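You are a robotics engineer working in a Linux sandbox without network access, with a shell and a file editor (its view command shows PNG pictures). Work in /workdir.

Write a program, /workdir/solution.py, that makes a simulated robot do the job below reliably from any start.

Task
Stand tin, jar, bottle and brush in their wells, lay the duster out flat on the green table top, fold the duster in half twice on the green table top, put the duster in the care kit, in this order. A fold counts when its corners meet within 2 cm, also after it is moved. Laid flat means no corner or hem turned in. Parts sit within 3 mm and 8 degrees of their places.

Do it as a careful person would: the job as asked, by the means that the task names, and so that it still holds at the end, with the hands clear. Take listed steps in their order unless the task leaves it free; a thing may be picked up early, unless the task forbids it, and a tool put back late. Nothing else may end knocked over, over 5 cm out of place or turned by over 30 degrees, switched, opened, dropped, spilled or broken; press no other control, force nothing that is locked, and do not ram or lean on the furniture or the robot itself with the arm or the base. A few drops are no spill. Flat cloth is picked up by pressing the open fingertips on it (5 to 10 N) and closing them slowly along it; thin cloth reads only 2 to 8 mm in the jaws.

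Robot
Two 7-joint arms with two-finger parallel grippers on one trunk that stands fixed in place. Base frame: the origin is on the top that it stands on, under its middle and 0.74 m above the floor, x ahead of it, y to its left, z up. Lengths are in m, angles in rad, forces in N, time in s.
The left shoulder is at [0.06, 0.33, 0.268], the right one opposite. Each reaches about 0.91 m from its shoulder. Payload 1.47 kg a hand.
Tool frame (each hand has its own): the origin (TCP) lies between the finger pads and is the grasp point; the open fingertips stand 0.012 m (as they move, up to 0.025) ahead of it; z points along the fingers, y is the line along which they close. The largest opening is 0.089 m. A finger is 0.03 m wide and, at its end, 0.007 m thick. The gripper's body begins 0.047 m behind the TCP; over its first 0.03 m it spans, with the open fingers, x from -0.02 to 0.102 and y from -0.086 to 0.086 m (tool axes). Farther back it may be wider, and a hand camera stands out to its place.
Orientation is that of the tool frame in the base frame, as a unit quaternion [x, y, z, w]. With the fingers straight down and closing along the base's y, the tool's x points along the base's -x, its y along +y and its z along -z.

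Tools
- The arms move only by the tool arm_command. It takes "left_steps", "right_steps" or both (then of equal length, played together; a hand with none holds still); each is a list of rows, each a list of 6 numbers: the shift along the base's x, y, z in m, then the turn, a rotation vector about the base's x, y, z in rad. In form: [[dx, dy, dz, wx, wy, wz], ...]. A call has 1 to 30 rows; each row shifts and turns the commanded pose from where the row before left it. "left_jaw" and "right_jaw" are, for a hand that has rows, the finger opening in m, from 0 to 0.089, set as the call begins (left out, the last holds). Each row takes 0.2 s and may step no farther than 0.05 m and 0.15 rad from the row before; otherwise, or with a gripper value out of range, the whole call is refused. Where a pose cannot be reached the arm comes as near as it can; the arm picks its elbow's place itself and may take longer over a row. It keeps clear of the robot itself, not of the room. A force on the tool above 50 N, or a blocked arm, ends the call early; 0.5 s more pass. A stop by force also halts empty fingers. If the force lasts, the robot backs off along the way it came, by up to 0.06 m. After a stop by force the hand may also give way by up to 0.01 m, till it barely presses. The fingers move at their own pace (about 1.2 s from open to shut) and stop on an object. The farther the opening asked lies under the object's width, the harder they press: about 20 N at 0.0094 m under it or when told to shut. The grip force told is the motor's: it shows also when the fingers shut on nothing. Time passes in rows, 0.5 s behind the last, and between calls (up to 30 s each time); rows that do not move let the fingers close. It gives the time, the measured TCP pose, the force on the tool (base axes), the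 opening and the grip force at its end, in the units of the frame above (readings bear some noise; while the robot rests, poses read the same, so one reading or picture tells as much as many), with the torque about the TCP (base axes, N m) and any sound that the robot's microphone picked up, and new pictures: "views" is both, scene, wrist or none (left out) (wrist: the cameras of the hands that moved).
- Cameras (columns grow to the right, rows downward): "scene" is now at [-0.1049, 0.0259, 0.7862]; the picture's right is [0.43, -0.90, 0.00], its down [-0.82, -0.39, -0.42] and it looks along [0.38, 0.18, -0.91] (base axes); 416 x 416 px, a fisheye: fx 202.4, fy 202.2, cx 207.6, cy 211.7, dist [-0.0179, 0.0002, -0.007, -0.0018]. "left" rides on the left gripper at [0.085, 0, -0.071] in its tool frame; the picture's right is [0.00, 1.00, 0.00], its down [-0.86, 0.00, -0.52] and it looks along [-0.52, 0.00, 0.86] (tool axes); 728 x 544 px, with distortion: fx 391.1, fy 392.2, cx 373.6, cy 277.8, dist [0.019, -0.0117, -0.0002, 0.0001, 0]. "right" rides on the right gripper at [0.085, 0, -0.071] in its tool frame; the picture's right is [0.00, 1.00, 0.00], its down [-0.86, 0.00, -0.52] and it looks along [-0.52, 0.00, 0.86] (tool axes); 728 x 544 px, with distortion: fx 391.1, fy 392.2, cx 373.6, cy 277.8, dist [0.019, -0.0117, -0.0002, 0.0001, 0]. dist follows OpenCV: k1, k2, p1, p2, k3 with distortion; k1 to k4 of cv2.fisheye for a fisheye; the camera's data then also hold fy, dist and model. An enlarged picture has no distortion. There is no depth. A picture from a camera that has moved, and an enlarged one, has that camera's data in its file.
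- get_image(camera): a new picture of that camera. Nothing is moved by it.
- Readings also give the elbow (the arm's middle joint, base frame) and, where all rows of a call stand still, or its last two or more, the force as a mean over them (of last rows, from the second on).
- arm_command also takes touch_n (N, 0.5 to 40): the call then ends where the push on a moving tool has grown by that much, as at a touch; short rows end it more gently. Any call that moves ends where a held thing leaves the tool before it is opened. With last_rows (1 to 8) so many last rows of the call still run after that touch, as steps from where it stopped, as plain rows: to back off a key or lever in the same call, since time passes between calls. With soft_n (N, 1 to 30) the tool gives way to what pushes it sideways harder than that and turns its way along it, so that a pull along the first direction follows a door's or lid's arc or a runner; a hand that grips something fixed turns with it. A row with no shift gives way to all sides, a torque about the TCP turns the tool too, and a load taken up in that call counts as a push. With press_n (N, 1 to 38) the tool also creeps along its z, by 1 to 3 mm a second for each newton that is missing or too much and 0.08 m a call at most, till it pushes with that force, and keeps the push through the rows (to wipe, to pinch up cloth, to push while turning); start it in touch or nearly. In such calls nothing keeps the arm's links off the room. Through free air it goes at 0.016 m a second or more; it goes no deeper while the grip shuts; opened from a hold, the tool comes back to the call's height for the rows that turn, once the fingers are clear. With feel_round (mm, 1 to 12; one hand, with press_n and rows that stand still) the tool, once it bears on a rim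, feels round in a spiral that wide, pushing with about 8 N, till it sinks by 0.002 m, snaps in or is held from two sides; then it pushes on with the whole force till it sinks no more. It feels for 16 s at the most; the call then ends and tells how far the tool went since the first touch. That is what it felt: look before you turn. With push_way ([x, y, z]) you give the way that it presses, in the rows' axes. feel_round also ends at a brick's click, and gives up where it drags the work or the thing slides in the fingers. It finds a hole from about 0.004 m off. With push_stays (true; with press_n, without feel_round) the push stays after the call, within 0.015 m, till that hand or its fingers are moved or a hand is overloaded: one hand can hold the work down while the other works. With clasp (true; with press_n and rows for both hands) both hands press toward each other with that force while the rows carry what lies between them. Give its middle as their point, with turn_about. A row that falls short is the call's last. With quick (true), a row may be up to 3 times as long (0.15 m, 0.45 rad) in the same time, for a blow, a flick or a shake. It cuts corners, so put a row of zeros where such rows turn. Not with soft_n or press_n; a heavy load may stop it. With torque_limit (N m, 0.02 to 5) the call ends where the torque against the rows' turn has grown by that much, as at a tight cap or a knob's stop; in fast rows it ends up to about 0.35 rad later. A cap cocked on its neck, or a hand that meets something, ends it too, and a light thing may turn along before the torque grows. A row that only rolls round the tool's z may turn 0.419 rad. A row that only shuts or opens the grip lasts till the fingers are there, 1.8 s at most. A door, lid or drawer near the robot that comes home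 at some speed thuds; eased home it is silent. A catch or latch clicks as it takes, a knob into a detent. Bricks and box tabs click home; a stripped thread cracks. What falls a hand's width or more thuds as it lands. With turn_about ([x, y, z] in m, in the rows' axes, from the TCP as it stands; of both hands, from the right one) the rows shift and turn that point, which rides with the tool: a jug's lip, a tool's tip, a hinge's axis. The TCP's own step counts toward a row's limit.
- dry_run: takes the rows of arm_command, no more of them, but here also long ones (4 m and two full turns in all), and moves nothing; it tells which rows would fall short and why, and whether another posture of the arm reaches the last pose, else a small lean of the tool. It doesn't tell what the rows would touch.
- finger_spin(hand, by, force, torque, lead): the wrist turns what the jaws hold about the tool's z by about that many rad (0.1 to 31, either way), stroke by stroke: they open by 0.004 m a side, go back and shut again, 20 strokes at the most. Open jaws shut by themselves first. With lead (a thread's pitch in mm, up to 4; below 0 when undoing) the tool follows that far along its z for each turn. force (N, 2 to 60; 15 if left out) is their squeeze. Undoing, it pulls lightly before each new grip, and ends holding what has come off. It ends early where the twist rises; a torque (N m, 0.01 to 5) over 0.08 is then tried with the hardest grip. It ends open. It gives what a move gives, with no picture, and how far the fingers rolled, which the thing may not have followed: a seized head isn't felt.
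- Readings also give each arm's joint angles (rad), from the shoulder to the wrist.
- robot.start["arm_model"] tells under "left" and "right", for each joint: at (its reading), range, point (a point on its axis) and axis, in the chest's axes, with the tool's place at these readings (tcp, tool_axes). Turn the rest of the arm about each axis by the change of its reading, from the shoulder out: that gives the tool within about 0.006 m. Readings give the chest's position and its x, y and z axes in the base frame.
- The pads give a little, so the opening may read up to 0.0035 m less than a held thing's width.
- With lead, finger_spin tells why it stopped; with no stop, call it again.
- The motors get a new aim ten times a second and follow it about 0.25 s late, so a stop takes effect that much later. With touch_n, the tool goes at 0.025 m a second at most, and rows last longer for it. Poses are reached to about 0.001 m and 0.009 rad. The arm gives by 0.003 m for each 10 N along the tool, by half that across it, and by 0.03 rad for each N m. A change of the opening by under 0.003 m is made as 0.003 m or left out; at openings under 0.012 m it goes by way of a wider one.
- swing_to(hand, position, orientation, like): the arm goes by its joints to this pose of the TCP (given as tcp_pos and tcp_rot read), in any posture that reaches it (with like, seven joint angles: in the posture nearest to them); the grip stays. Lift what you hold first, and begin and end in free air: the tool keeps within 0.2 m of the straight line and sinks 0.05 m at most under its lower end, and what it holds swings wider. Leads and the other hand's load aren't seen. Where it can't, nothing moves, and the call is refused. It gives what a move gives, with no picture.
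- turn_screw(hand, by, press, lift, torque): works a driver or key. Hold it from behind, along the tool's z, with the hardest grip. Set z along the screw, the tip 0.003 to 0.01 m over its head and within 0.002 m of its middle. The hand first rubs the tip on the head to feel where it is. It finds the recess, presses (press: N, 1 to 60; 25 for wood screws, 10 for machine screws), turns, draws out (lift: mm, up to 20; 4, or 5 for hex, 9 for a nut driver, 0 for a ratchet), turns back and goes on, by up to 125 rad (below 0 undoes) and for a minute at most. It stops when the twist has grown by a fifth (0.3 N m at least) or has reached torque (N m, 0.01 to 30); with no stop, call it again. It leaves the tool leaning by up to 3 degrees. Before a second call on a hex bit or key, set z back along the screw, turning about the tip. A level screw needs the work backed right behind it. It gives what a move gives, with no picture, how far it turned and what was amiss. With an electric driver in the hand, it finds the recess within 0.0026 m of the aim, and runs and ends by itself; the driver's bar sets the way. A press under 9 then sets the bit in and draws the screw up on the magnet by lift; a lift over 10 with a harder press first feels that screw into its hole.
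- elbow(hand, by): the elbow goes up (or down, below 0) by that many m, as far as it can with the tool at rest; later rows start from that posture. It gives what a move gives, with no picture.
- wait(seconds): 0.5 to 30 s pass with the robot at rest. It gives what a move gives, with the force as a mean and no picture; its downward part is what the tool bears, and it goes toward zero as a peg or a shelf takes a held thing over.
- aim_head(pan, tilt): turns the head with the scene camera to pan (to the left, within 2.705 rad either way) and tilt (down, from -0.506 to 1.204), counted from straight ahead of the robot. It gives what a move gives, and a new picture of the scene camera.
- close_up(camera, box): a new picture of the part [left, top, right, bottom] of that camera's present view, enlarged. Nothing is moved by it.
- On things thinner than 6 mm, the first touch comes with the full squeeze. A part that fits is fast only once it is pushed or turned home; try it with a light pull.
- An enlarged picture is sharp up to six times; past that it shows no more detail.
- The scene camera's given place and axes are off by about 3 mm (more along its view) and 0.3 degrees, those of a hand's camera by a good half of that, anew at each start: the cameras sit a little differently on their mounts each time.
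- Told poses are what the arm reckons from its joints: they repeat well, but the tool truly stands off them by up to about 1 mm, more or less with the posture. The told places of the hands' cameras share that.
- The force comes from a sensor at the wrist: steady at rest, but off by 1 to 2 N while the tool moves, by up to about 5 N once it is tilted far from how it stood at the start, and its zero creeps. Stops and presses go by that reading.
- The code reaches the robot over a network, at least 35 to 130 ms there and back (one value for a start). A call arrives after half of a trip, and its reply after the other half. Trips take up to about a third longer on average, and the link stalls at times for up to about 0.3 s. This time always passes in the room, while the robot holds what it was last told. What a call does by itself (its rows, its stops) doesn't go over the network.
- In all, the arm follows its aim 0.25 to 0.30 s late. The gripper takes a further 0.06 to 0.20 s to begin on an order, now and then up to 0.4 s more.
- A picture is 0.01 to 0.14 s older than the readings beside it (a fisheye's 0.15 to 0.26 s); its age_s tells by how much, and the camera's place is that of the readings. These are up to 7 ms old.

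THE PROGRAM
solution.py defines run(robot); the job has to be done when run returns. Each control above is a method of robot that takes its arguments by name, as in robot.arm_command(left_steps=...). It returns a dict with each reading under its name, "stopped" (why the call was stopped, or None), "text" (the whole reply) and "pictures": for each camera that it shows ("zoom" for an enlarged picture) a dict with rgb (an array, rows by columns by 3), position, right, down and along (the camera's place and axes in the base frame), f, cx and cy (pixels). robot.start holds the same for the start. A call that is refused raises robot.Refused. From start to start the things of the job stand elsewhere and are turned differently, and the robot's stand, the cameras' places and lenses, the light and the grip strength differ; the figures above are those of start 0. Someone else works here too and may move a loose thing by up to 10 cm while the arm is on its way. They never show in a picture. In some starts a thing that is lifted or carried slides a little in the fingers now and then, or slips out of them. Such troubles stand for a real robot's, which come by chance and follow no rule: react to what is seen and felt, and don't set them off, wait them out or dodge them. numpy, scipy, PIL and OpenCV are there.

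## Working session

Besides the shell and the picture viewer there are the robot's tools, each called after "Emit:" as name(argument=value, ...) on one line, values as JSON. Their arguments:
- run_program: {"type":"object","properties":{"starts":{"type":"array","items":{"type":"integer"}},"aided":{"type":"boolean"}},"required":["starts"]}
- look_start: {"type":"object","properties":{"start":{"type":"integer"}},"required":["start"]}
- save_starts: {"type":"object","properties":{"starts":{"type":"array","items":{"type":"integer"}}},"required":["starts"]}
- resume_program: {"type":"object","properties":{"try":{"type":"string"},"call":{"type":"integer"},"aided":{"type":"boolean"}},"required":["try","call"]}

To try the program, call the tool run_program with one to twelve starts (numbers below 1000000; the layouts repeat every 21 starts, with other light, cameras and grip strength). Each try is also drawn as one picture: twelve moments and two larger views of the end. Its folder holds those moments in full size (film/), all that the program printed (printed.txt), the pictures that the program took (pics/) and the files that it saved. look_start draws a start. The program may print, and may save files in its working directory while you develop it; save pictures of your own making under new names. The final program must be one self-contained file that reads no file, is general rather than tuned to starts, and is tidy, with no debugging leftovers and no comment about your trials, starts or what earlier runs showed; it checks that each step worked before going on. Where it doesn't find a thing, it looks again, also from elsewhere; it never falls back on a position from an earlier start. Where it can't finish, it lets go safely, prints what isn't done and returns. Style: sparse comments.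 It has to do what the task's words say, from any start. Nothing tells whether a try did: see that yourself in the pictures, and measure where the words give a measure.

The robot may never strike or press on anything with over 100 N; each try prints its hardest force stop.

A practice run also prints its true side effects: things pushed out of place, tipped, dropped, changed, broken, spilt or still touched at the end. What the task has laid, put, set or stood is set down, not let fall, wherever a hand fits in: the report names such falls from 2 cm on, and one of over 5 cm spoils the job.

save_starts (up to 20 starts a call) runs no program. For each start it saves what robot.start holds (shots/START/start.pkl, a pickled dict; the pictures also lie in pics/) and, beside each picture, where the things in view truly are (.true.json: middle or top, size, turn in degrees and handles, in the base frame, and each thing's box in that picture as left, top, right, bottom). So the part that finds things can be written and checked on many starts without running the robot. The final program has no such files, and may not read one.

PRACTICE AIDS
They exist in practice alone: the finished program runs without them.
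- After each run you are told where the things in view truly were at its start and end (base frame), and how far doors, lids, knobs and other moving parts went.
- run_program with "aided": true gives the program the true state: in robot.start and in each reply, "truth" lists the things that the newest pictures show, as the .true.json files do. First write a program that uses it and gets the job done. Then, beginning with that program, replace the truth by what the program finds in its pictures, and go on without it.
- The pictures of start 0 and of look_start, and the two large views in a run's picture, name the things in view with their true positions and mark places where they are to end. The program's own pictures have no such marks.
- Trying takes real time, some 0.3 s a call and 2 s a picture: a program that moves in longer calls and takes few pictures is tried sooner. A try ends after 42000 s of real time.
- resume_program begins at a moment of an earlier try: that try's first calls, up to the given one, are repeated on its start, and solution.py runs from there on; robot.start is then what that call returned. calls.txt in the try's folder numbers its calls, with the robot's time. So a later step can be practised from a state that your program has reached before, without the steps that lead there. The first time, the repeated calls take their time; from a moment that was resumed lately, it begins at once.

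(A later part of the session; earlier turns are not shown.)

View /workdir/viz/m.png

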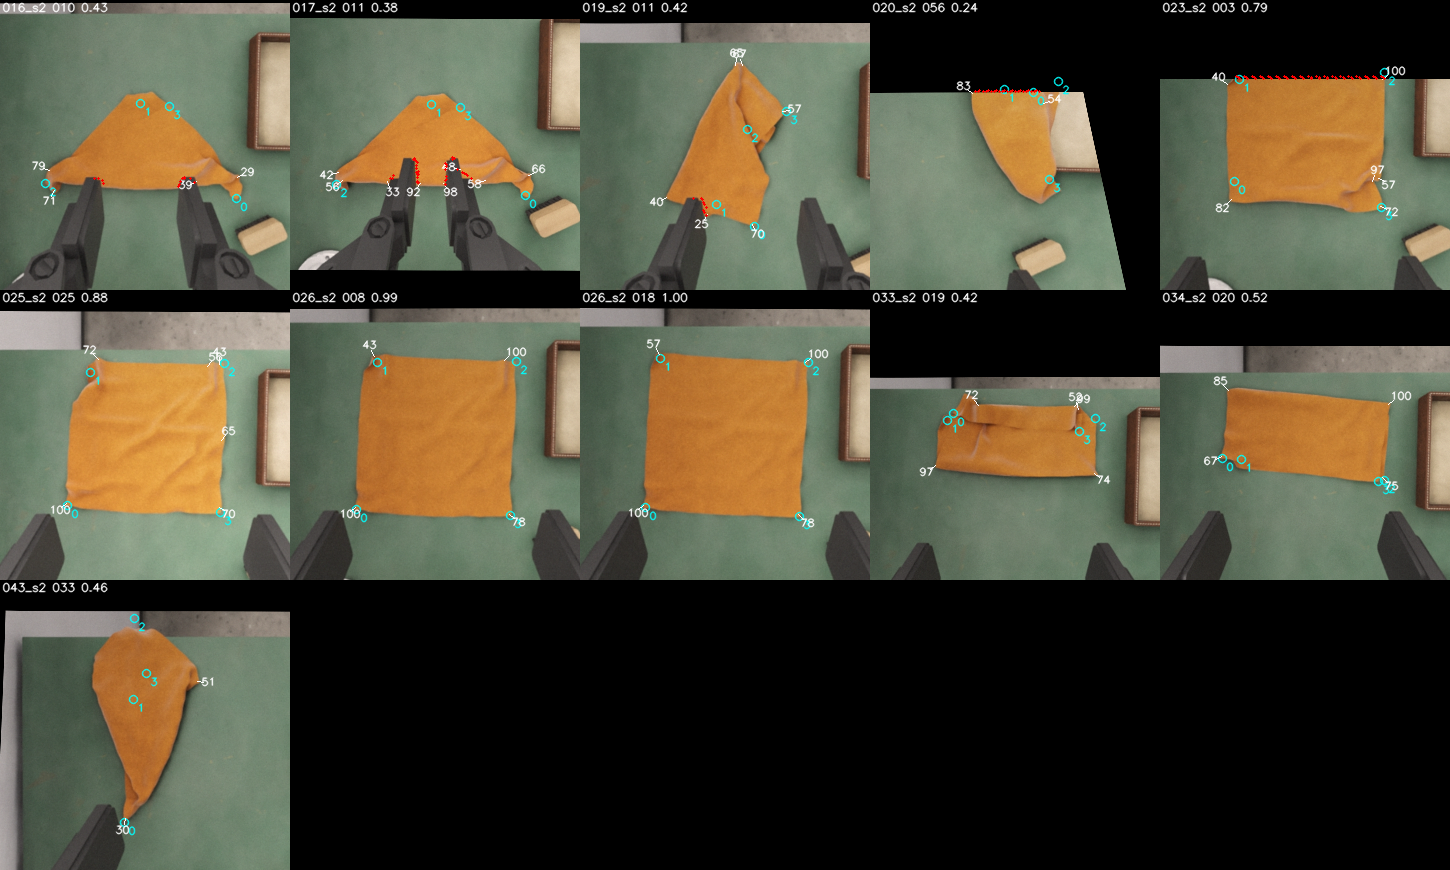

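```bash
cd /workdir && ls src dev && wc -l src/*.py && cat src/10_head.py src/20_arm.py
```

```text
dev:
__pycache__
body.py
bundle.py
colours.py
cshow.py
edgecol.py
exp.py
fake.py
find1.py
fit1.py
geo.py
harness.py
kin.py
kitmeas.py
lib.py
mont.py
notes.sh
oshow.py
seat1.py
tr.sh

src:
10_head.py
20_arm.py
30_rig.py
40_view.py
45_models.py
50_lookout.py
60_items.py
65_outline.py
70_hands.py
  107 src/10_head.py
  122 src/20_arm.py
  208 src/30_rig.py
  172 src/40_view.py
  135 src/45_models.py
  145 src/50_lookout.py
  266 src/60_items.py
   70 src/65_outline.py
  109 src/70_hands.py
 1334 total
"""Pack a leather care kit: four things into their wells, then the duster laid flat, folded twice and put in."""
import copy
import itertools

import cv2
import numpy as np
from scipy import ndimage
from scipy.optimize import least_squares
from scipy.spatial.distance import cdist
from scipy.spatial.transform import Rotation

HANDS = ("left", "right")
UP = np.array([0.0, 0.0, 1.0])
STILL = [0.0] * 6


class Retry(Exception):
    """A step went wrong in a way that a new look may mend."""


class GiveUp(Exception):
    """The job cannot be finished."""


def other(hand):
    return "right" if hand == "left" else "left"


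def wrap(angle):
    return (angle + np.pi) % (2 * np.pi) - np.pi


def norm(v):
    return float(np.linalg.norm(v))


def unit(v):
    return np.asarray(v, float) / (np.linalg.norm(v, axis=-1, keepdims=True) + 1e-12)


def heading(angle):
    return np.array([np.cos(angle), np.sin(angle)])


def angle_of(v):
    return float(np.arctan2(v[1], v[0]))


def perp(v):
    v = np.asarray(v)
    return np.stack([-v[..., 1], v[..., 0]], -1)


def cross2(a, b):
    return a[..., 0] * b[..., 1] - a[..., 1] * b[..., 0]


def at(xy, z):
    xy = np.asarray(xy, float)[..., :2]
    return np.concatenate([xy, np.broadcast_to(z, xy.shape[:-1])[..., None]], -1)


def turned(rotvec):
    return cv2.Rodrigues(np.asarray(rotvec, float))[0]


def rotvec_of(R):
    return Rotation.from_matrix(R).as_rotvec()


def placed(points, pose):
    """Points of a thing's own frame, for the thing at pose (x, y, yaw)."""
    points = np.array(points, float)
    points[..., :2] = points[..., :1] * heading(pose[2]) + points[..., 1:2] * perp(heading(pose[2])) + pose[:2]
    return points


def local(points, pose):
    d = np.asarray(points, float)[..., :2] - pose[:2]
    return np.stack([d @ heading(pose[2]), d @ perp(heading(pose[2]))], -1)


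def down(yaw, pitch=0.0):
    """Fingers down, the camera's side toward yaw; pitch tips the fingers toward that side."""
    return turned(yaw * UP) @ turned([0, -pitch, 0]) @ np.diag([1.0, -1.0, -1.0])


def upright(xy, yaw=0.0, z=0.0):
    return at(xy, z), turned(yaw * UP)


def lean(R):
    return float(np.arccos(np.clip(abs(R[2, 2]), 0, 1)))


def compose(a, b):
    return a[0] + a[1] @ b[0], a[1] @ b[1]


def inverse(a):
    return -a[1].T @ a[0], a[1].T


def tip_length(opening):
    return np.sqrt(0.055 ** 2 - (opening / 2 - 0.009) ** 2) - 0.03


# ---------------------------------------------------------------- arms and clearance

def beads(*bars):
    """Spheres (x, y, z, radius) along bars given as (start, end, radius, count)."""
    return np.vstack([np.c_[np.linspace(a, b, n), np.full(n, r)] for a, b, r, n in bars])


def hand_spheres(p, R, opening):
    w, tip = opening / 2, tip_length(opening)
    bars = [((0.045, 0, -0.095), (0.075, 0, -0.078), 0.01, 3), ((0.086, 0, -0.066), (0.086, 0, -0.066), 0.021, 1),
            ((0, -0.02, -0.105), (0, 0.02, -0.105), 0.04, 2)]
    for s in (-1, 1):
        bars += [((-0.011, s * (w + 0.003), tip - 0.004), (0.011, s * (w + 0.003), tip - 0.004), 0.004, 4),
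                 ((-0.008, s * (w + 0.006), tip - 0.02), (0.008, s * (w + 0.006), tip - 0.02), 0.008, 2),
                 ((0, s * (w + 0.012), tip - 0.04), (0, s * (w + 0.024), tip - 0.064), 0.015, 3),
                 ((0, s * (w / 2 + 0.044), -0.068), (0, s * 0.045, -0.09), 0.018, 2)]
    s = beads(*bars)
    s[:, :3] = s[:, :3] @ R.T + p
    return s


TRUNK = beads(((0, 0, 0.03), (0, 0, 0.09), 0.05, 3), ((0.04, 0, 0.12), (0.04, 0, 0.12), 0.035, 1),
              ((-0.005, 0, 0.13), (-0.11, 0, 0.76), 0.028, 18))


def gap(a, b):
    return float((cdist(a[:, :3], b[:, :3]) - a[:, 3:] - b[:, 3]).min()) if len(a) and len(b) else 1.0


class Arm:
    def __init__(self, model, chest):
        self.q0, self.limits = np.array(model["at"]), np.array(model["range"])
        self.points, self.axes = np.array(model["point"]) + chest, unit(model["axis"])
        self.tcp = np.array(model["tcp"]) + chest
        self.tool = Rotation.from_matrix(np.array(model["tool_axes"]).T).as_matrix()
        self.shoulder = self.points[1]
        self.side = np.sign(self.shoulder[1])

    def fk(self, q):
        R, t, P, A = np.eye(3), np.zeros(3), np.empty((7, 3)), np.empty((7, 3))
        for i in range(7):
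            P[i], A[i] = R @ self.points[i] + t, R @ self.axes[i]
            R = R @ turned(self.axes[i] * (q[i] - self.q0[i]))
            t = P[i] - R @ self.points[i]
        return R @ self.tcp + t, R @ self.tool, P, A

    def bearing(self, p):
        return angle_of(np.asarray(p)[:2] - self.shoulder[:2])

    def reach(self, p):
        return norm(np.asarray(p)[:2] - self.shoulder[:2])

    def converge(self, q, p, R, swivel=None, rounds=6):
        """Least joint motion from q to the pose; with swivel, the elbow leans that far toward the trunk."""
        for _ in range(rounds):
            p0, R0, P, A = self.fk(q)
            J = np.vstack([np.cross(A, p0 - P).T, 0.3 * A.T])
            e = np.r_[p - p0, 0.3 * cv2.Rodrigues(R @ R0.T)[0].ravel()]
            if swivel is not None:
                ahead = unit(P[5] - P[1])
                normal = turned(self.side * swivel * ahead) @ unit(np.cross(UP, ahead))
                J = np.vstack([J, 0.3 * (np.cross(A, P[3] - P) @ normal) * (np.arange(7) < 3)])
                e = np.r_[e, -0.2 * normal @ (P[3] - P[1])]
            if norm(e) < 3e-4:
                return q
            dq = J.T @ np.linalg.solve(J @ J.T + 1e-5 * np.eye(len(e)), e)
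            q = q + dq * min(1.0, 0.4 / np.abs(dq).max())
        return None

    def posture(self, p, R, swivel):
        """Elbow-up joint angles for a pose, or None."""
        wrist = p - 0.247 * R[:, 2]
        far = np.clip(self.reach(wrist) / 0.65, 0, 1)
        q = np.array([-self.side * self.bearing(wrist), 1.6 * far ** 2 - 0.7, 0.0, 2.9 - 1.7 * far, 0.0, 1.0, 0.0])
        q[6] = rotvec_of(self.fk(q)[1].T @ R)[2] * np.sign(self.axes[6] @ self.tool[:, 2])
        q = self.converge(q, p, R, swivel, 30)
        if q is None:
            return None
        q = np.r_[wrap(q[:3]), q[3], wrap(q[4]), q[5], wrap(q[6])]
        flipped = np.r_[wrap(q[0] + np.pi), -q[1], wrap(q[2] + np.pi), q[3:]]
        return min((q, flipped), key=lambda v: abs(v[0]) + abs(v[2]))

    def slack(self, q):
        return float(min((q - self.limits[:, 0]).min(), (self.limits[:, 1] - q).min(), q[3] - 0.5, 3.13 - q[3]))

    def spheres(self, q, opening):
        """Spheres of the upper arm, of the forearm and of the hand."""
        p, R, P, A = self.fk(q)
        S, E, W = P[1], P[3], P[5]
        up, fore = unit(P[2] - S), A[4] * np.sign(A[4] @ (W - E))
        s, e, bend = -0.095 * self.side * A[1], 0.095 * self.side * A[3], W - 0.26 * fore
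        upper = beads((at(S, 0.04), S, 0.048, 6), (S + s, S + s + 0.11 * up, 0.046, 3),
                      (S + 0.13 * up, E, 0.048, 4), (E + e / 2, E + e, 0.046, 2))
        lower = beads((bend + e, bend, 0.045, 3), (W - 0.2 * fore, W, 0.044, 5),
                      (P[6] - 0.09 * R[:, 2], P[6] + 0.02 * R[:, 2], 0.041, 4))
        return upper, lower, hand_spheres(p, R, opening)


def line(start, *stops, step=0.04, turn=0.13, long_way=False, least=1):
    """Poses along straight legs, without the start; long_way turns the other way about the vertical."""
    poses, (p0, R0) = [], start
    for p, R in stops:
        yaw = wrap(angle_of(R[:, 1]) - angle_of(R0[:, 1]))
        if long_way and abs(yaw) > 0.5:
            yaw -= 2 * np.pi * np.sign(yaw)
        rest = rotvec_of(turned(-yaw * UP) @ R @ R0.T)
        n = int(max(least, np.ceil(norm(p - p0) / step), np.ceil((np.hypot(yaw, norm(rest)) + abs(rest[2])) / turn)))
        poses += [(p0 + (p - p0) * t, turned(yaw * t * UP) @ turned(rest * t) @ R0) for t in np.arange(1, n + 1) / n]
        p0, R0 = p, R
    return poses


def together(start, *stops, **pace):
    """Paths of equal length for the hands of these {hand: pose} stops."""
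    paths = {hand: [] for hand in start}
    for a, b in zip((start,) + stops, stops):
        count = max(len(line(a[hand], b[hand], **pace)) for hand in start)
        for hand in start:
            paths[hand] += line(a[hand], b[hand], least=count, **pace)
    return paths
```

```bash
cd /workdir && cat src/30_rig.py src/40_view.py
```

```text
KIT_HALF, KIT_TOP = np.array([0.1525, 0.102]), 0.03
TRAY, TRAY_HALF, TRAY_FLOOR = np.array([0.0505, 0.0]), np.array([0.095, 0.095]), 0.005
INSERT, INSERT_HALF, INSERT_TOP = np.array([-0.0985, 0.0]), np.array([0.047, 0.095]), 0.024
WELL_FLOOR, WELL_PLAY = 0.012, 0.00075


class Rig:
    """The robot, with what is known of the room and moves that keep clear of it."""

    def __init__(self, robot):
        self.robot, self.state = robot, dict(robot.start)
        chest = np.array(self.state["chest position"])
        self.arms = {h: Arm(self.state["arm_model"][h], chest) for h in HANDS}
        self.aims = {hand: self.pose(hand) for hand in HANDS}
        self.table = None
        self.kit = None
        self.things = {}

    def call(self, name, **arguments):
        reply = getattr(self.robot, name)(**arguments)
        self.state.update(reply)
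        if "clock" in reply:
            for hand in HANDS:
                self.follow(hand, reply.get("stopped") or "press_n" in arguments)
        if "passed its limit" in reply["text"]:
            hand = "left" if "(left hand)" in reply["text"] else "right"
            self.things[f"bump {len(self.things)}"] = hand_spheres(*self.pose(hand), self.opening(hand))
            raise Retry(f"the {hand} hand met something")
        return reply

    def follow(self, hand, lost):
        """Rows add to the commanded pose, and the readings scatter round it: keep a mean."""
        (p, R), (now, S) = self.aims[hand], self.pose(hand)
        turn = rotvec_of(S @ R.T)
        share = 1.0 if lost or norm(now - p) > 0.0025 or norm(turn) > 0.02 else 0.25
        self.aims[hand] = p + share * (now - p), turned(share * turn) @ R

    def pose(self, hand):
        return np.array(self.state[hand + "_tcp_pos"]), Rotation.from_quat(self.state[hand + "_tcp_rot"]).as_matrix()

    def joints(self, hand):
        return np.array(self.state[hand + "_joint angles"])

    def opening(self, hand):
        return self.state[hand + "_opening"]

    def force(self, hand):
        return np.array(self.state[hand + "_contact_force"])

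    def ground(self, s):
        """Height of what lies under each sphere."""
        if self.kit is None:
            return np.zeros(len(s))
        where, r = local(s, self.kit), s[:, 3:]
        height = np.where((np.abs(where) < KIT_HALF + r).all(1), KIT_TOP, 0.0)
        height[(np.abs(where - TRAY) < TRAY_HALF - r).all(1)] = TRAY_FLOOR
        height[(np.abs(where - INSERT) < INSERT_HALF - r).all(1)] = INSERT_TOP
        return height

    def room(self, hand, q, opening, partner=None, ignore=None):
        """Spare clearance of a posture, below zero where it is too near to anything."""
        arm = self.arms[hand]
        upper, lower, tool = arm.spheres(q, opening)
        if partner is None:
            partner = self.body(other(hand))
        moving = np.vstack([upper[5:], lower, tool])
        things = [s for name, s in self.things.items() if name != ignore]
        return min((arm.slack(q) - 0.04) / 10,
                   self.table[3] - 0.005 - (moving[:, 1] + moving[:, 3]).max(),
                   (tool[:, :2] - tool[:, 3:] - [-0.06, min(self.table[2], -0.4) - 0.11]).min(),
                   self.table[1] + 0.12 - (tool[:, 0] + tool[:, 3]).max(),
                   gap(moving, TRUNK) - 0.015, gap(moving, partner) - 0.015,
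                   gap(np.vstack([lower[3:], tool]), upper[:9]) - 0.01,
                   gap(tool, np.vstack(things)) - 0.004 if things else 1.0,
                   (tool[:, 2] - tool[:, 3] * 0.9 - self.ground(tool)).min() + 0.002,
                   (lower[:, 2] - lower[:, 3]).min() - 0.05)

    def body(self, hand, q=None, opening=None):
        return np.vstack(self.arms[hand].spheres(self.joints(hand) if q is None else q,
                                                 self.opening(hand) if opening is None else opening))

    def trace(self, hand, q, poses, opening, partner=None, ignore=None):
        """The postures along a path, or None if one is out of reach or too near to something."""
        partner = self.body(other(hand)) if partner is None else partner
        floor, postures = min(0.0, self.room(hand, q, opening, partner, ignore) - 0.001), []
        for p, R in poses:
            q = self.arms[hand].converge(q, p, R)
            if q is None or self.room(hand, q, opening, partner, ignore) < floor:
                return None
            postures.append(q)
        return postures

    def trace_both(self, paths, start=None, opening=0.01, strict=False, give=0.0):
        """The postures at the end of paths played together, or None."""
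        def room():
            return min(self.room(hand, q[hand], opening, self.body(other(hand), q[other(hand)], opening)) for hand in paths)

        q = {hand: self.joints(hand) for hand in HANDS} | (start or {})
        floor = 0.0 if strict else min(-give, room() - 0.001)
        for poses in zip(*paths.values()):
            for hand, pose in zip(paths, poses):
                q[hand] = self.arms[hand].converge(q[hand], *pose)
                if q[hand] is None:
                    return None
            if room() < floor:
                return None
        return q

    def postures(self, hand, p, R, opening, partner=None, ignore=None):
        for swivel in (0.8, 1.0, 0.55, 0.3, 0.0, -0.3) if hand == "left" else (0.0, -0.35, 0.35, -0.7, 0.7):
            q = self.arms[hand].posture(p, R, swivel)
            if q is None:
                return
            if self.room(hand, q, opening, partner, ignore) >= 0:
                yield q

    def glide(self, paths, jaws=None, **options):
        """Follow poses with one hand or both; a shorter path waits at its end."""
        count = max(len(path) for path in paths.values())
        for first in range(0, count, 30):
            arguments = {hand + "_jaw": float(w) for hand, w in (jaws or {}).items() if first == 0}
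            for hand, path in paths.items():
                chain = [self.aims[hand]] + (path + path[-1:] * count)[first:min(first + 30, count)]
                rows = np.array([np.r_[b[0] - a[0], rotvec_of(b[1] @ a[1].T)] for a, b in zip(chain, chain[1:])])
                rows[0] /= max(1.0, norm(rows[0, :3]) / 0.0495, norm(rows[0, 3:]) / 0.149)
                arguments[hand + "_steps"], self.aims[hand] = rows.tolist(), chain[-1]
            reply = self.call("arm_command", **arguments, **options)
            if reply["stopped"]:
                break
        return reply

    def move(self, hand, p, R=None, step=0.04, jaw=None, **options):
        start = self.aims[hand]
        path = line(start, (np.asarray(p, float), start[1] if R is None else R), step=step)
        return self.glide({hand: path}, None if jaw is None else {hand: jaw}, **options)

    def shift(self, hand, by, **options):
        return self.move(hand, self.aims[hand][0] + by, **options)

    def set_jaws(self, jaws, rows=1, **options):
        arguments = {hand + "_steps": [STILL] * rows for hand in jaws}
        return self.call("arm_command", **arguments, **{hand + "_jaw": float(w) for hand, w in jaws.items()}, **options)

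    def arrived(self, hand, p, R, within=0.006):
        now = self.pose(hand)
        return norm(now[0] - p) < within and norm(rotvec_of(now[1] @ R.T)) < 0.06

    def travel(self, hand, p, R, jaw=None, suits=lambda q: True, height=0.14):
        """Take an empty hand to a pose, in a posture that suits what is to follow. False if there is no way."""
        p, arm = np.asarray(p, float), self.arms[hand]
        if self.go_straight(hand, p, R, jaw, suits, height) or self.go_by_joints(hand, p, R, jaw, suits):
            return True
        for bearing in (arm.bearing(self.pose(hand)[0]), arm.bearing(p), -0.2 * arm.side):
            hub = at(arm.shoulder[:2] + 0.36 * heading(bearing), 0.25), down(bearing)
            if self.go_straight(hand, *hub) or self.go_by_joints(hand, *hub):
                if self.go_straight(hand, p, R, jaw, suits, height) or self.go_by_joints(hand, p, R, jaw, suits):
                    return True
        return False

    def go_straight(self, hand, p, R, jaw=None, suits=lambda q: True, height=0.14):
        start, opening = self.pose(hand), max(self.opening(hand), jaw or 0.0)
        near = norm(start[0][:2] - p[:2]) < 0.03 and norm(rotvec_of(R @ start[1].T)) < 0.4
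        for level, long_way in itertools.product((0.0,) * near + (height, height + 0.08), (False, True)):
            top = max(level, min(start[0][2], p[2]))
            stops = [(at(start[0], top), start[1])] * bool(start[0][2] < top - 0.005)
            stops += [(at(p, top), R)] * bool(p[2] < top - 0.005)
            path = line(start, *stops, (p, R), long_way=long_way)
            postures = self.trace(hand, self.joints(hand), path, opening)
            if postures and self.room(hand, postures[-1], jaw or opening) >= 0 and suits(postures[-1]):
                self.glide({hand: path}, None if jaw is None else {hand: jaw})
                return self.arrived(hand, p, R) and suits(self.joints(hand))
        return False

    def go_by_joints(self, hand, p, R, jaw=None, suits=lambda q: True):
        opening = jaw or self.opening(hand)
        for level in (0.17, 0.24, 0.32):
            top = (at(p, max(p[2], level)), R)
            descent = line(top, (p, R))
            for q in self.postures(hand, *top, opening):
                postures = self.trace(hand, q, descent, opening)
                if postures and suits(postures[-1]) and self.swing(hand, q, *top, level):
                    if self.trace(hand, self.joints(hand), descent, opening):
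                        self.move(hand, p, R, jaw=jaw)
                        return self.arrived(hand, p, R) and suits(self.joints(hand))
        return False

    def swing(self, hand, goal, p, R, level):
        start, opening, partner = self.pose(hand), self.opening(hand), self.body(other(hand))
        rise = line(start, (at(start[0], max(start[0][2], level)), start[1]))
        postures = self.trace(hand, self.joints(hand), rise, opening)
        if not postures:
            return False
        q, arm = postures[-1], self.arms[hand]
        floor = min(0.0, self.room(hand, q, opening) - 0.002)
        for t in np.linspace(0, 1, 14):
            between = q + t * (goal - q)
            if self.room(hand, between, opening, partner) < floor or arm.fk(between)[0][2] < 0.13:
                return False
        if start[0][2] < level - 0.005:
            self.glide({hand: rise})
        try:
            self.call("swing_to", hand=hand, position=p.tolist(), like=goal.tolist(),
                      orientation=Rotation.from_matrix(R).as_quat().tolist())
        except self.robot.Refused:
            return False
        return self.arrived(hand, p, R)


# ---------------------------------------------------------------- pictures

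TABLE_GREEN = np.float32([112, 140, 117])
# Bands of log(red / green), log(blue / green) and brightness, once the table has been given its true colour.
COLOURS = {
    "table": ((-0.40, -0.11), (-0.36, -0.03), (45, 230)),
    "cream": ((0.00, 0.18), (-0.42, -0.11), (50, 330)),
    "well": ((0.00, 0.40), (-0.70, -0.10), (15, 200)),
    "leather": ((0.18, 1.00), (-0.50, 0.00), (10, 150)),
    "label": ((-0.07, 0.09), (-0.17, 0.02), (150, 330)),
    "white": ((-0.11, 0.09), (-0.20, 0.08), (90, 330)),
    "black": ((-0.15, 0.15), (-0.20, 0.20), (-20, 145)),
    "yellow": ((-0.04, 0.24), (-1.60, -0.36), (105, 330)),
    "amber": ((0.35, 1.50), (-2.00, -0.40), (15, 125)),
    "band": ((-1.60, -0.30), (-0.70, -0.10), (15, 150)),
    "wood": ((0.095, 0.30), (-0.50, -0.18), (100, 330)),
    "tan": ((-0.04, 0.30), (-0.50, -0.07), (70, 330)),
    "orange": ((0.24, 1.20), (-2.50, -0.52), (30, 330)),
}


def within(value, band, soft):
    return np.clip(np.minimum(value - band[0], band[1] - value) / soft + 0.5, 0, 1)


class View:
    def __init__(self, picture, mount=np.zeros(6)):
        axes = Rotation.from_matrix(np.array([picture[k] for k in ("right", "down", "along")]).T).as_matrix()
        self.eye, self.axes = picture["position"] + axes @ mount[:3], axes @ turned(mount[3:])
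        self.focal = np.array([picture["f"], picture.get("fy", picture["f"])])
        self.centre = np.array([picture["cx"], picture["cy"]])
        self.dist, self.fisheye = picture.get("dist", np.zeros(5)), picture.get("model") == "fisheye"
        rgb = picture["rgb"].astype(np.float32) + 1
        green = (rgb[..., 1] > 1.1 * rgb[..., 0]) & (rgb[..., 1] > 1.04 * rgb[..., 2]) & (rgb[..., 1] > 70) \
            & (rgb[..., 1] < 1.5 * rgb[..., 0])
        self.gain = TABLE_GREEN / np.median(rgb[green], 0) if green.mean() > 0.01 else np.ones(3, np.float32)
        self.rgb = rgb * self.gain
        self.grey, self.red = self.rgb.mean(2), 3 * (self.rgb[..., 0] - self.rgb[..., 1])
        r, g, b = cv2.split(cv2.GaussianBlur(self.rgb, (0, 0), 0.7))
        self.tones = np.log(r / g), np.log(b / g), (r + g + b) / 3
        self.maps, self.clear = {"any": np.ones_like(self.grey)}, np.ones_like(self.grey)

    def behind(self, spheres):
        """The same view, with what these spheres hide left out."""
        view, turns = copy.copy(self), np.linspace(0, 2 * np.pi, 12, endpoint=False)[:, None]
        view.clear = self.clear.copy()
        for sphere in spheres:
            way = sphere[:3] - self.eye
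            if norm(way) > 1.2 * sphere[3] and way @ self.axes[:, 2] > 0.3 * norm(way):
                a = unit(np.cross(way, self.axes[:, 0] + 0.01))
                rim = sphere[:3] + 1.1 * sphere[3] * (np.cos(turns) * a + np.sin(turns) * np.cross(unit(way), a))
                cv2.fillConvexPoly(view.clear, self.project(rim).clip(-3000, 3000).round().astype(np.int32), 0.0)
        return view

    def colour(self, name):
        if name not in self.maps:
            if name.startswith("not "):
                self.maps[name] = 1 - self.colour(name[4:])
            else:
                bands = zip(self.tones, COLOURS[name], (0.05, 0.07, 30))
                self.maps[name] = np.prod([within(*band) for band in bands], 0)
        return self.maps[name]

    def project(self, points):
        c, k = (np.asarray(points, float) - self.eye) @ self.axes, self.dist
        if self.fisheye:
            r = np.hypot(c[..., :1], c[..., 1:2]) + 1e-12
            t = np.minimum(np.arctan2(r, c[..., 2:]), 1.6)
            n = c[..., :2] / r * t * np.polyval([k[3], k[2], k[1], k[0], 1], t * t)
        else:
            n = c[..., :2] / np.maximum(c[..., 2:], 1e-4)
            r2 = np.minimum((n * n).sum(-1, keepdims=True), 2.5)
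            tangential = np.array([k[3], k[2]])
            n = n * (np.polyval([k[4], k[1], k[0], 1], r2) + 2 * (n @ tangential)[..., None]) + r2 * tangential
        return n * self.focal + self.centre

    def pixels(self, image, uv, outside=0.0):
        shape = uv.shape[:-1]
        flat = np.clip(uv.reshape(-1, 2), -9, 9999).astype(np.float32)
        padded = np.resize(flat, (len(flat) // 512 + 1, 512, 2))
        values = cv2.remap(image, padded, None, cv2.INTER_LINEAR, borderValue=outside)
        return values.reshape((-1,) + image.shape[2:])[:len(flat)].reshape(shape + image.shape[2:])

    def sample(self, name, points):
        """How far the points have this colour, and how far they are in sight."""
        uv = self.project(points)
        seen = self.pixels(self.clear, uv)
        return self.pixels(self.colour(name), uv) * seen, seen


class Edge:
    """A line on a thing, with the way to its brighter (or redder) side and the colours on either side."""

    def __init__(self, points, toward, bright, dark, shown=True, red=False):
        keep = np.broadcast_to(shown, len(points))
        self.points, self.along = points[keep], unit(np.gradient(points, axis=0))[keep]
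        self.toward = np.broadcast_to(toward, points.shape)[keep]
        self.bright, self.dark, self.red = bright, dark, red

    def seek(self, view, p, R, reach):
        """Model points in sight, their normals in the picture, where the edge lies and whether it was found."""
        world = self.points @ R.T + p
        uv = view.project(world)
        along = unit(view.project(world + 1e-4 * self.along @ R.T) - uv)
        normal = perp(along)
        normal *= np.sign(((view.project(world + 1e-4 * self.toward @ R.T) - uv) * normal).sum(1))[:, None]
        offsets = np.arange(-reach - 4, reach + 4.1, 0.5)
        across = uv[:, None] + offsets[:, None] * normal[:, None]
        clear = view.pixels(view.clear, across)[:, np.abs(offsets) <= 4].min(1) > 0.99
        profile = sum(view.pixels(view.red if self.red else view.grey, across + k * along[:, None]) for k in (-1.5, 0, 1.5)) / 3
        stroke = self.dark == "stroke"
        slope = ndimage.gaussian_filter1d(profile, 2.0, axis=1, order=1 + stroke, mode="nearest") * (1 + 3 * stroke)
        probe = int(np.clip(0.004 * view.focal[0] / norm(world[0] - view.eye), 4, 6))
        score = np.sqrt(np.maximum(slope, 0)) * np.roll(view.pixels(view.colour(self.bright), across), -probe, 1)
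        score *= np.roll(view.pixels(view.colour(self.bright if stroke else self.dark), across), probe, 1)
        score *= (slope >= np.roll(slope, 1, 1)) & (slope >= np.roll(slope, -1, 1)) & (np.abs(offsets) <= reach)
        best = (score * (1 - 0.4 * np.abs(offsets) / reach)).argmax(1).clip(1, len(offsets) - 2)
        rows = np.arange(len(uv))
        a, b, c = (slope[rows, best + k] for k in (-1, 0, 1))
        offset = offsets[best] + 0.25 * np.clip((a - c) / (a - 2 * b + c - 1e-9), -1, 1)
        found = (score[rows, best] > 0.6) & (b > 0.8)
        return [v[clear] for v in (self.points, normal, uv + offset[:, None] * normal, found)]


def fit_edges(view, model, p, R, spread, reaches=(14, 6, 3), axes=np.eye(3)):
    """Refine a pose by a model's edges. Gives the pose, the share of edge points in sight that agree, their count."""
    def pose(x):
        return p + axes @ x[:3], turned(axes @ x[3:]) @ R

    def misses(x):
        q, S = pose(x)
        return ((view.project(points[found] @ S.T + q) - targets[found]) * normals[found]).sum(1)

    x, spread = np.zeros(6), np.asarray(spread, float)
    for reach in reaches:
        q, S = pose(x)
        parts = [edge.seek(view, q, S, reach) for edge in model((view.eye - q) @ S) if len(edge.points)]
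        points, normals, targets, found = (np.concatenate(part) for part in zip(*parts))
        if found.sum() < 8:
            return p, R, 0.0, 0
        for _ in range(6):
            miss = misses(x)
            J = np.array([(misses(x + 1e-6 * e) - miss) / 1e-6 for e in np.eye(6)]).T
            weight = 1 / (miss ** 2 + (reach / 5) ** 2)
            x = x - np.linalg.solve(J.T * weight @ J + np.diag(spread ** -2), J.T * weight @ miss + x / spread ** 2)
    agree = int((np.abs(misses(x)) < 1.5).sum())
    return *pose(x), agree / len(found), agree


def plan_grid(centre, half, cell):
    steps = [np.arange(-round(h / cell), round(h / cell) + 1) * cell for h in np.broadcast_to(half, 2)]
    return np.stack(np.meshgrid(*steps, indexing="ij"), -1) + centre


def match(view, patches, size, yaws, grid, base=0.0, count=3):
    """The best places (score, x, y, yaw) for a pattern of patches, each given as (height, colour, outline test)."""
    cell = grid[1, 0, 0] - grid[0, 0, 0]
    offsets, score = plan_grid(0.0, size, cell), np.ones((len(yaws),) + grid.shape[:2], np.float32)
    for z, colour, covers in patches:
        hits, seen = view.sample(colour, at(grid, base + z))
        for k, yaw in enumerate(yaws):
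            kernel = covers(local(offsets, np.array([0, 0, yaw]))).astype(np.float32)
            hit, shown = (cv2.filter2D(m, -1, kernel / kernel.sum(), borderType=cv2.BORDER_CONSTANT) for m in (hits, seen))
            score[k] *= np.maximum(hit, 0) / np.maximum(shown, 0.6)
    best, places = score.max(0), []
    for _ in range(count):
        i = np.unravel_index(best.argmax(), best.shape)
        places.append((float(best[i]), np.r_[grid[i], yaws[score[:, i[0], i[1]].argmax()]]))
        best[np.linalg.norm(grid - grid[i], axis=-1) < 0.025] = 0
    return places
```

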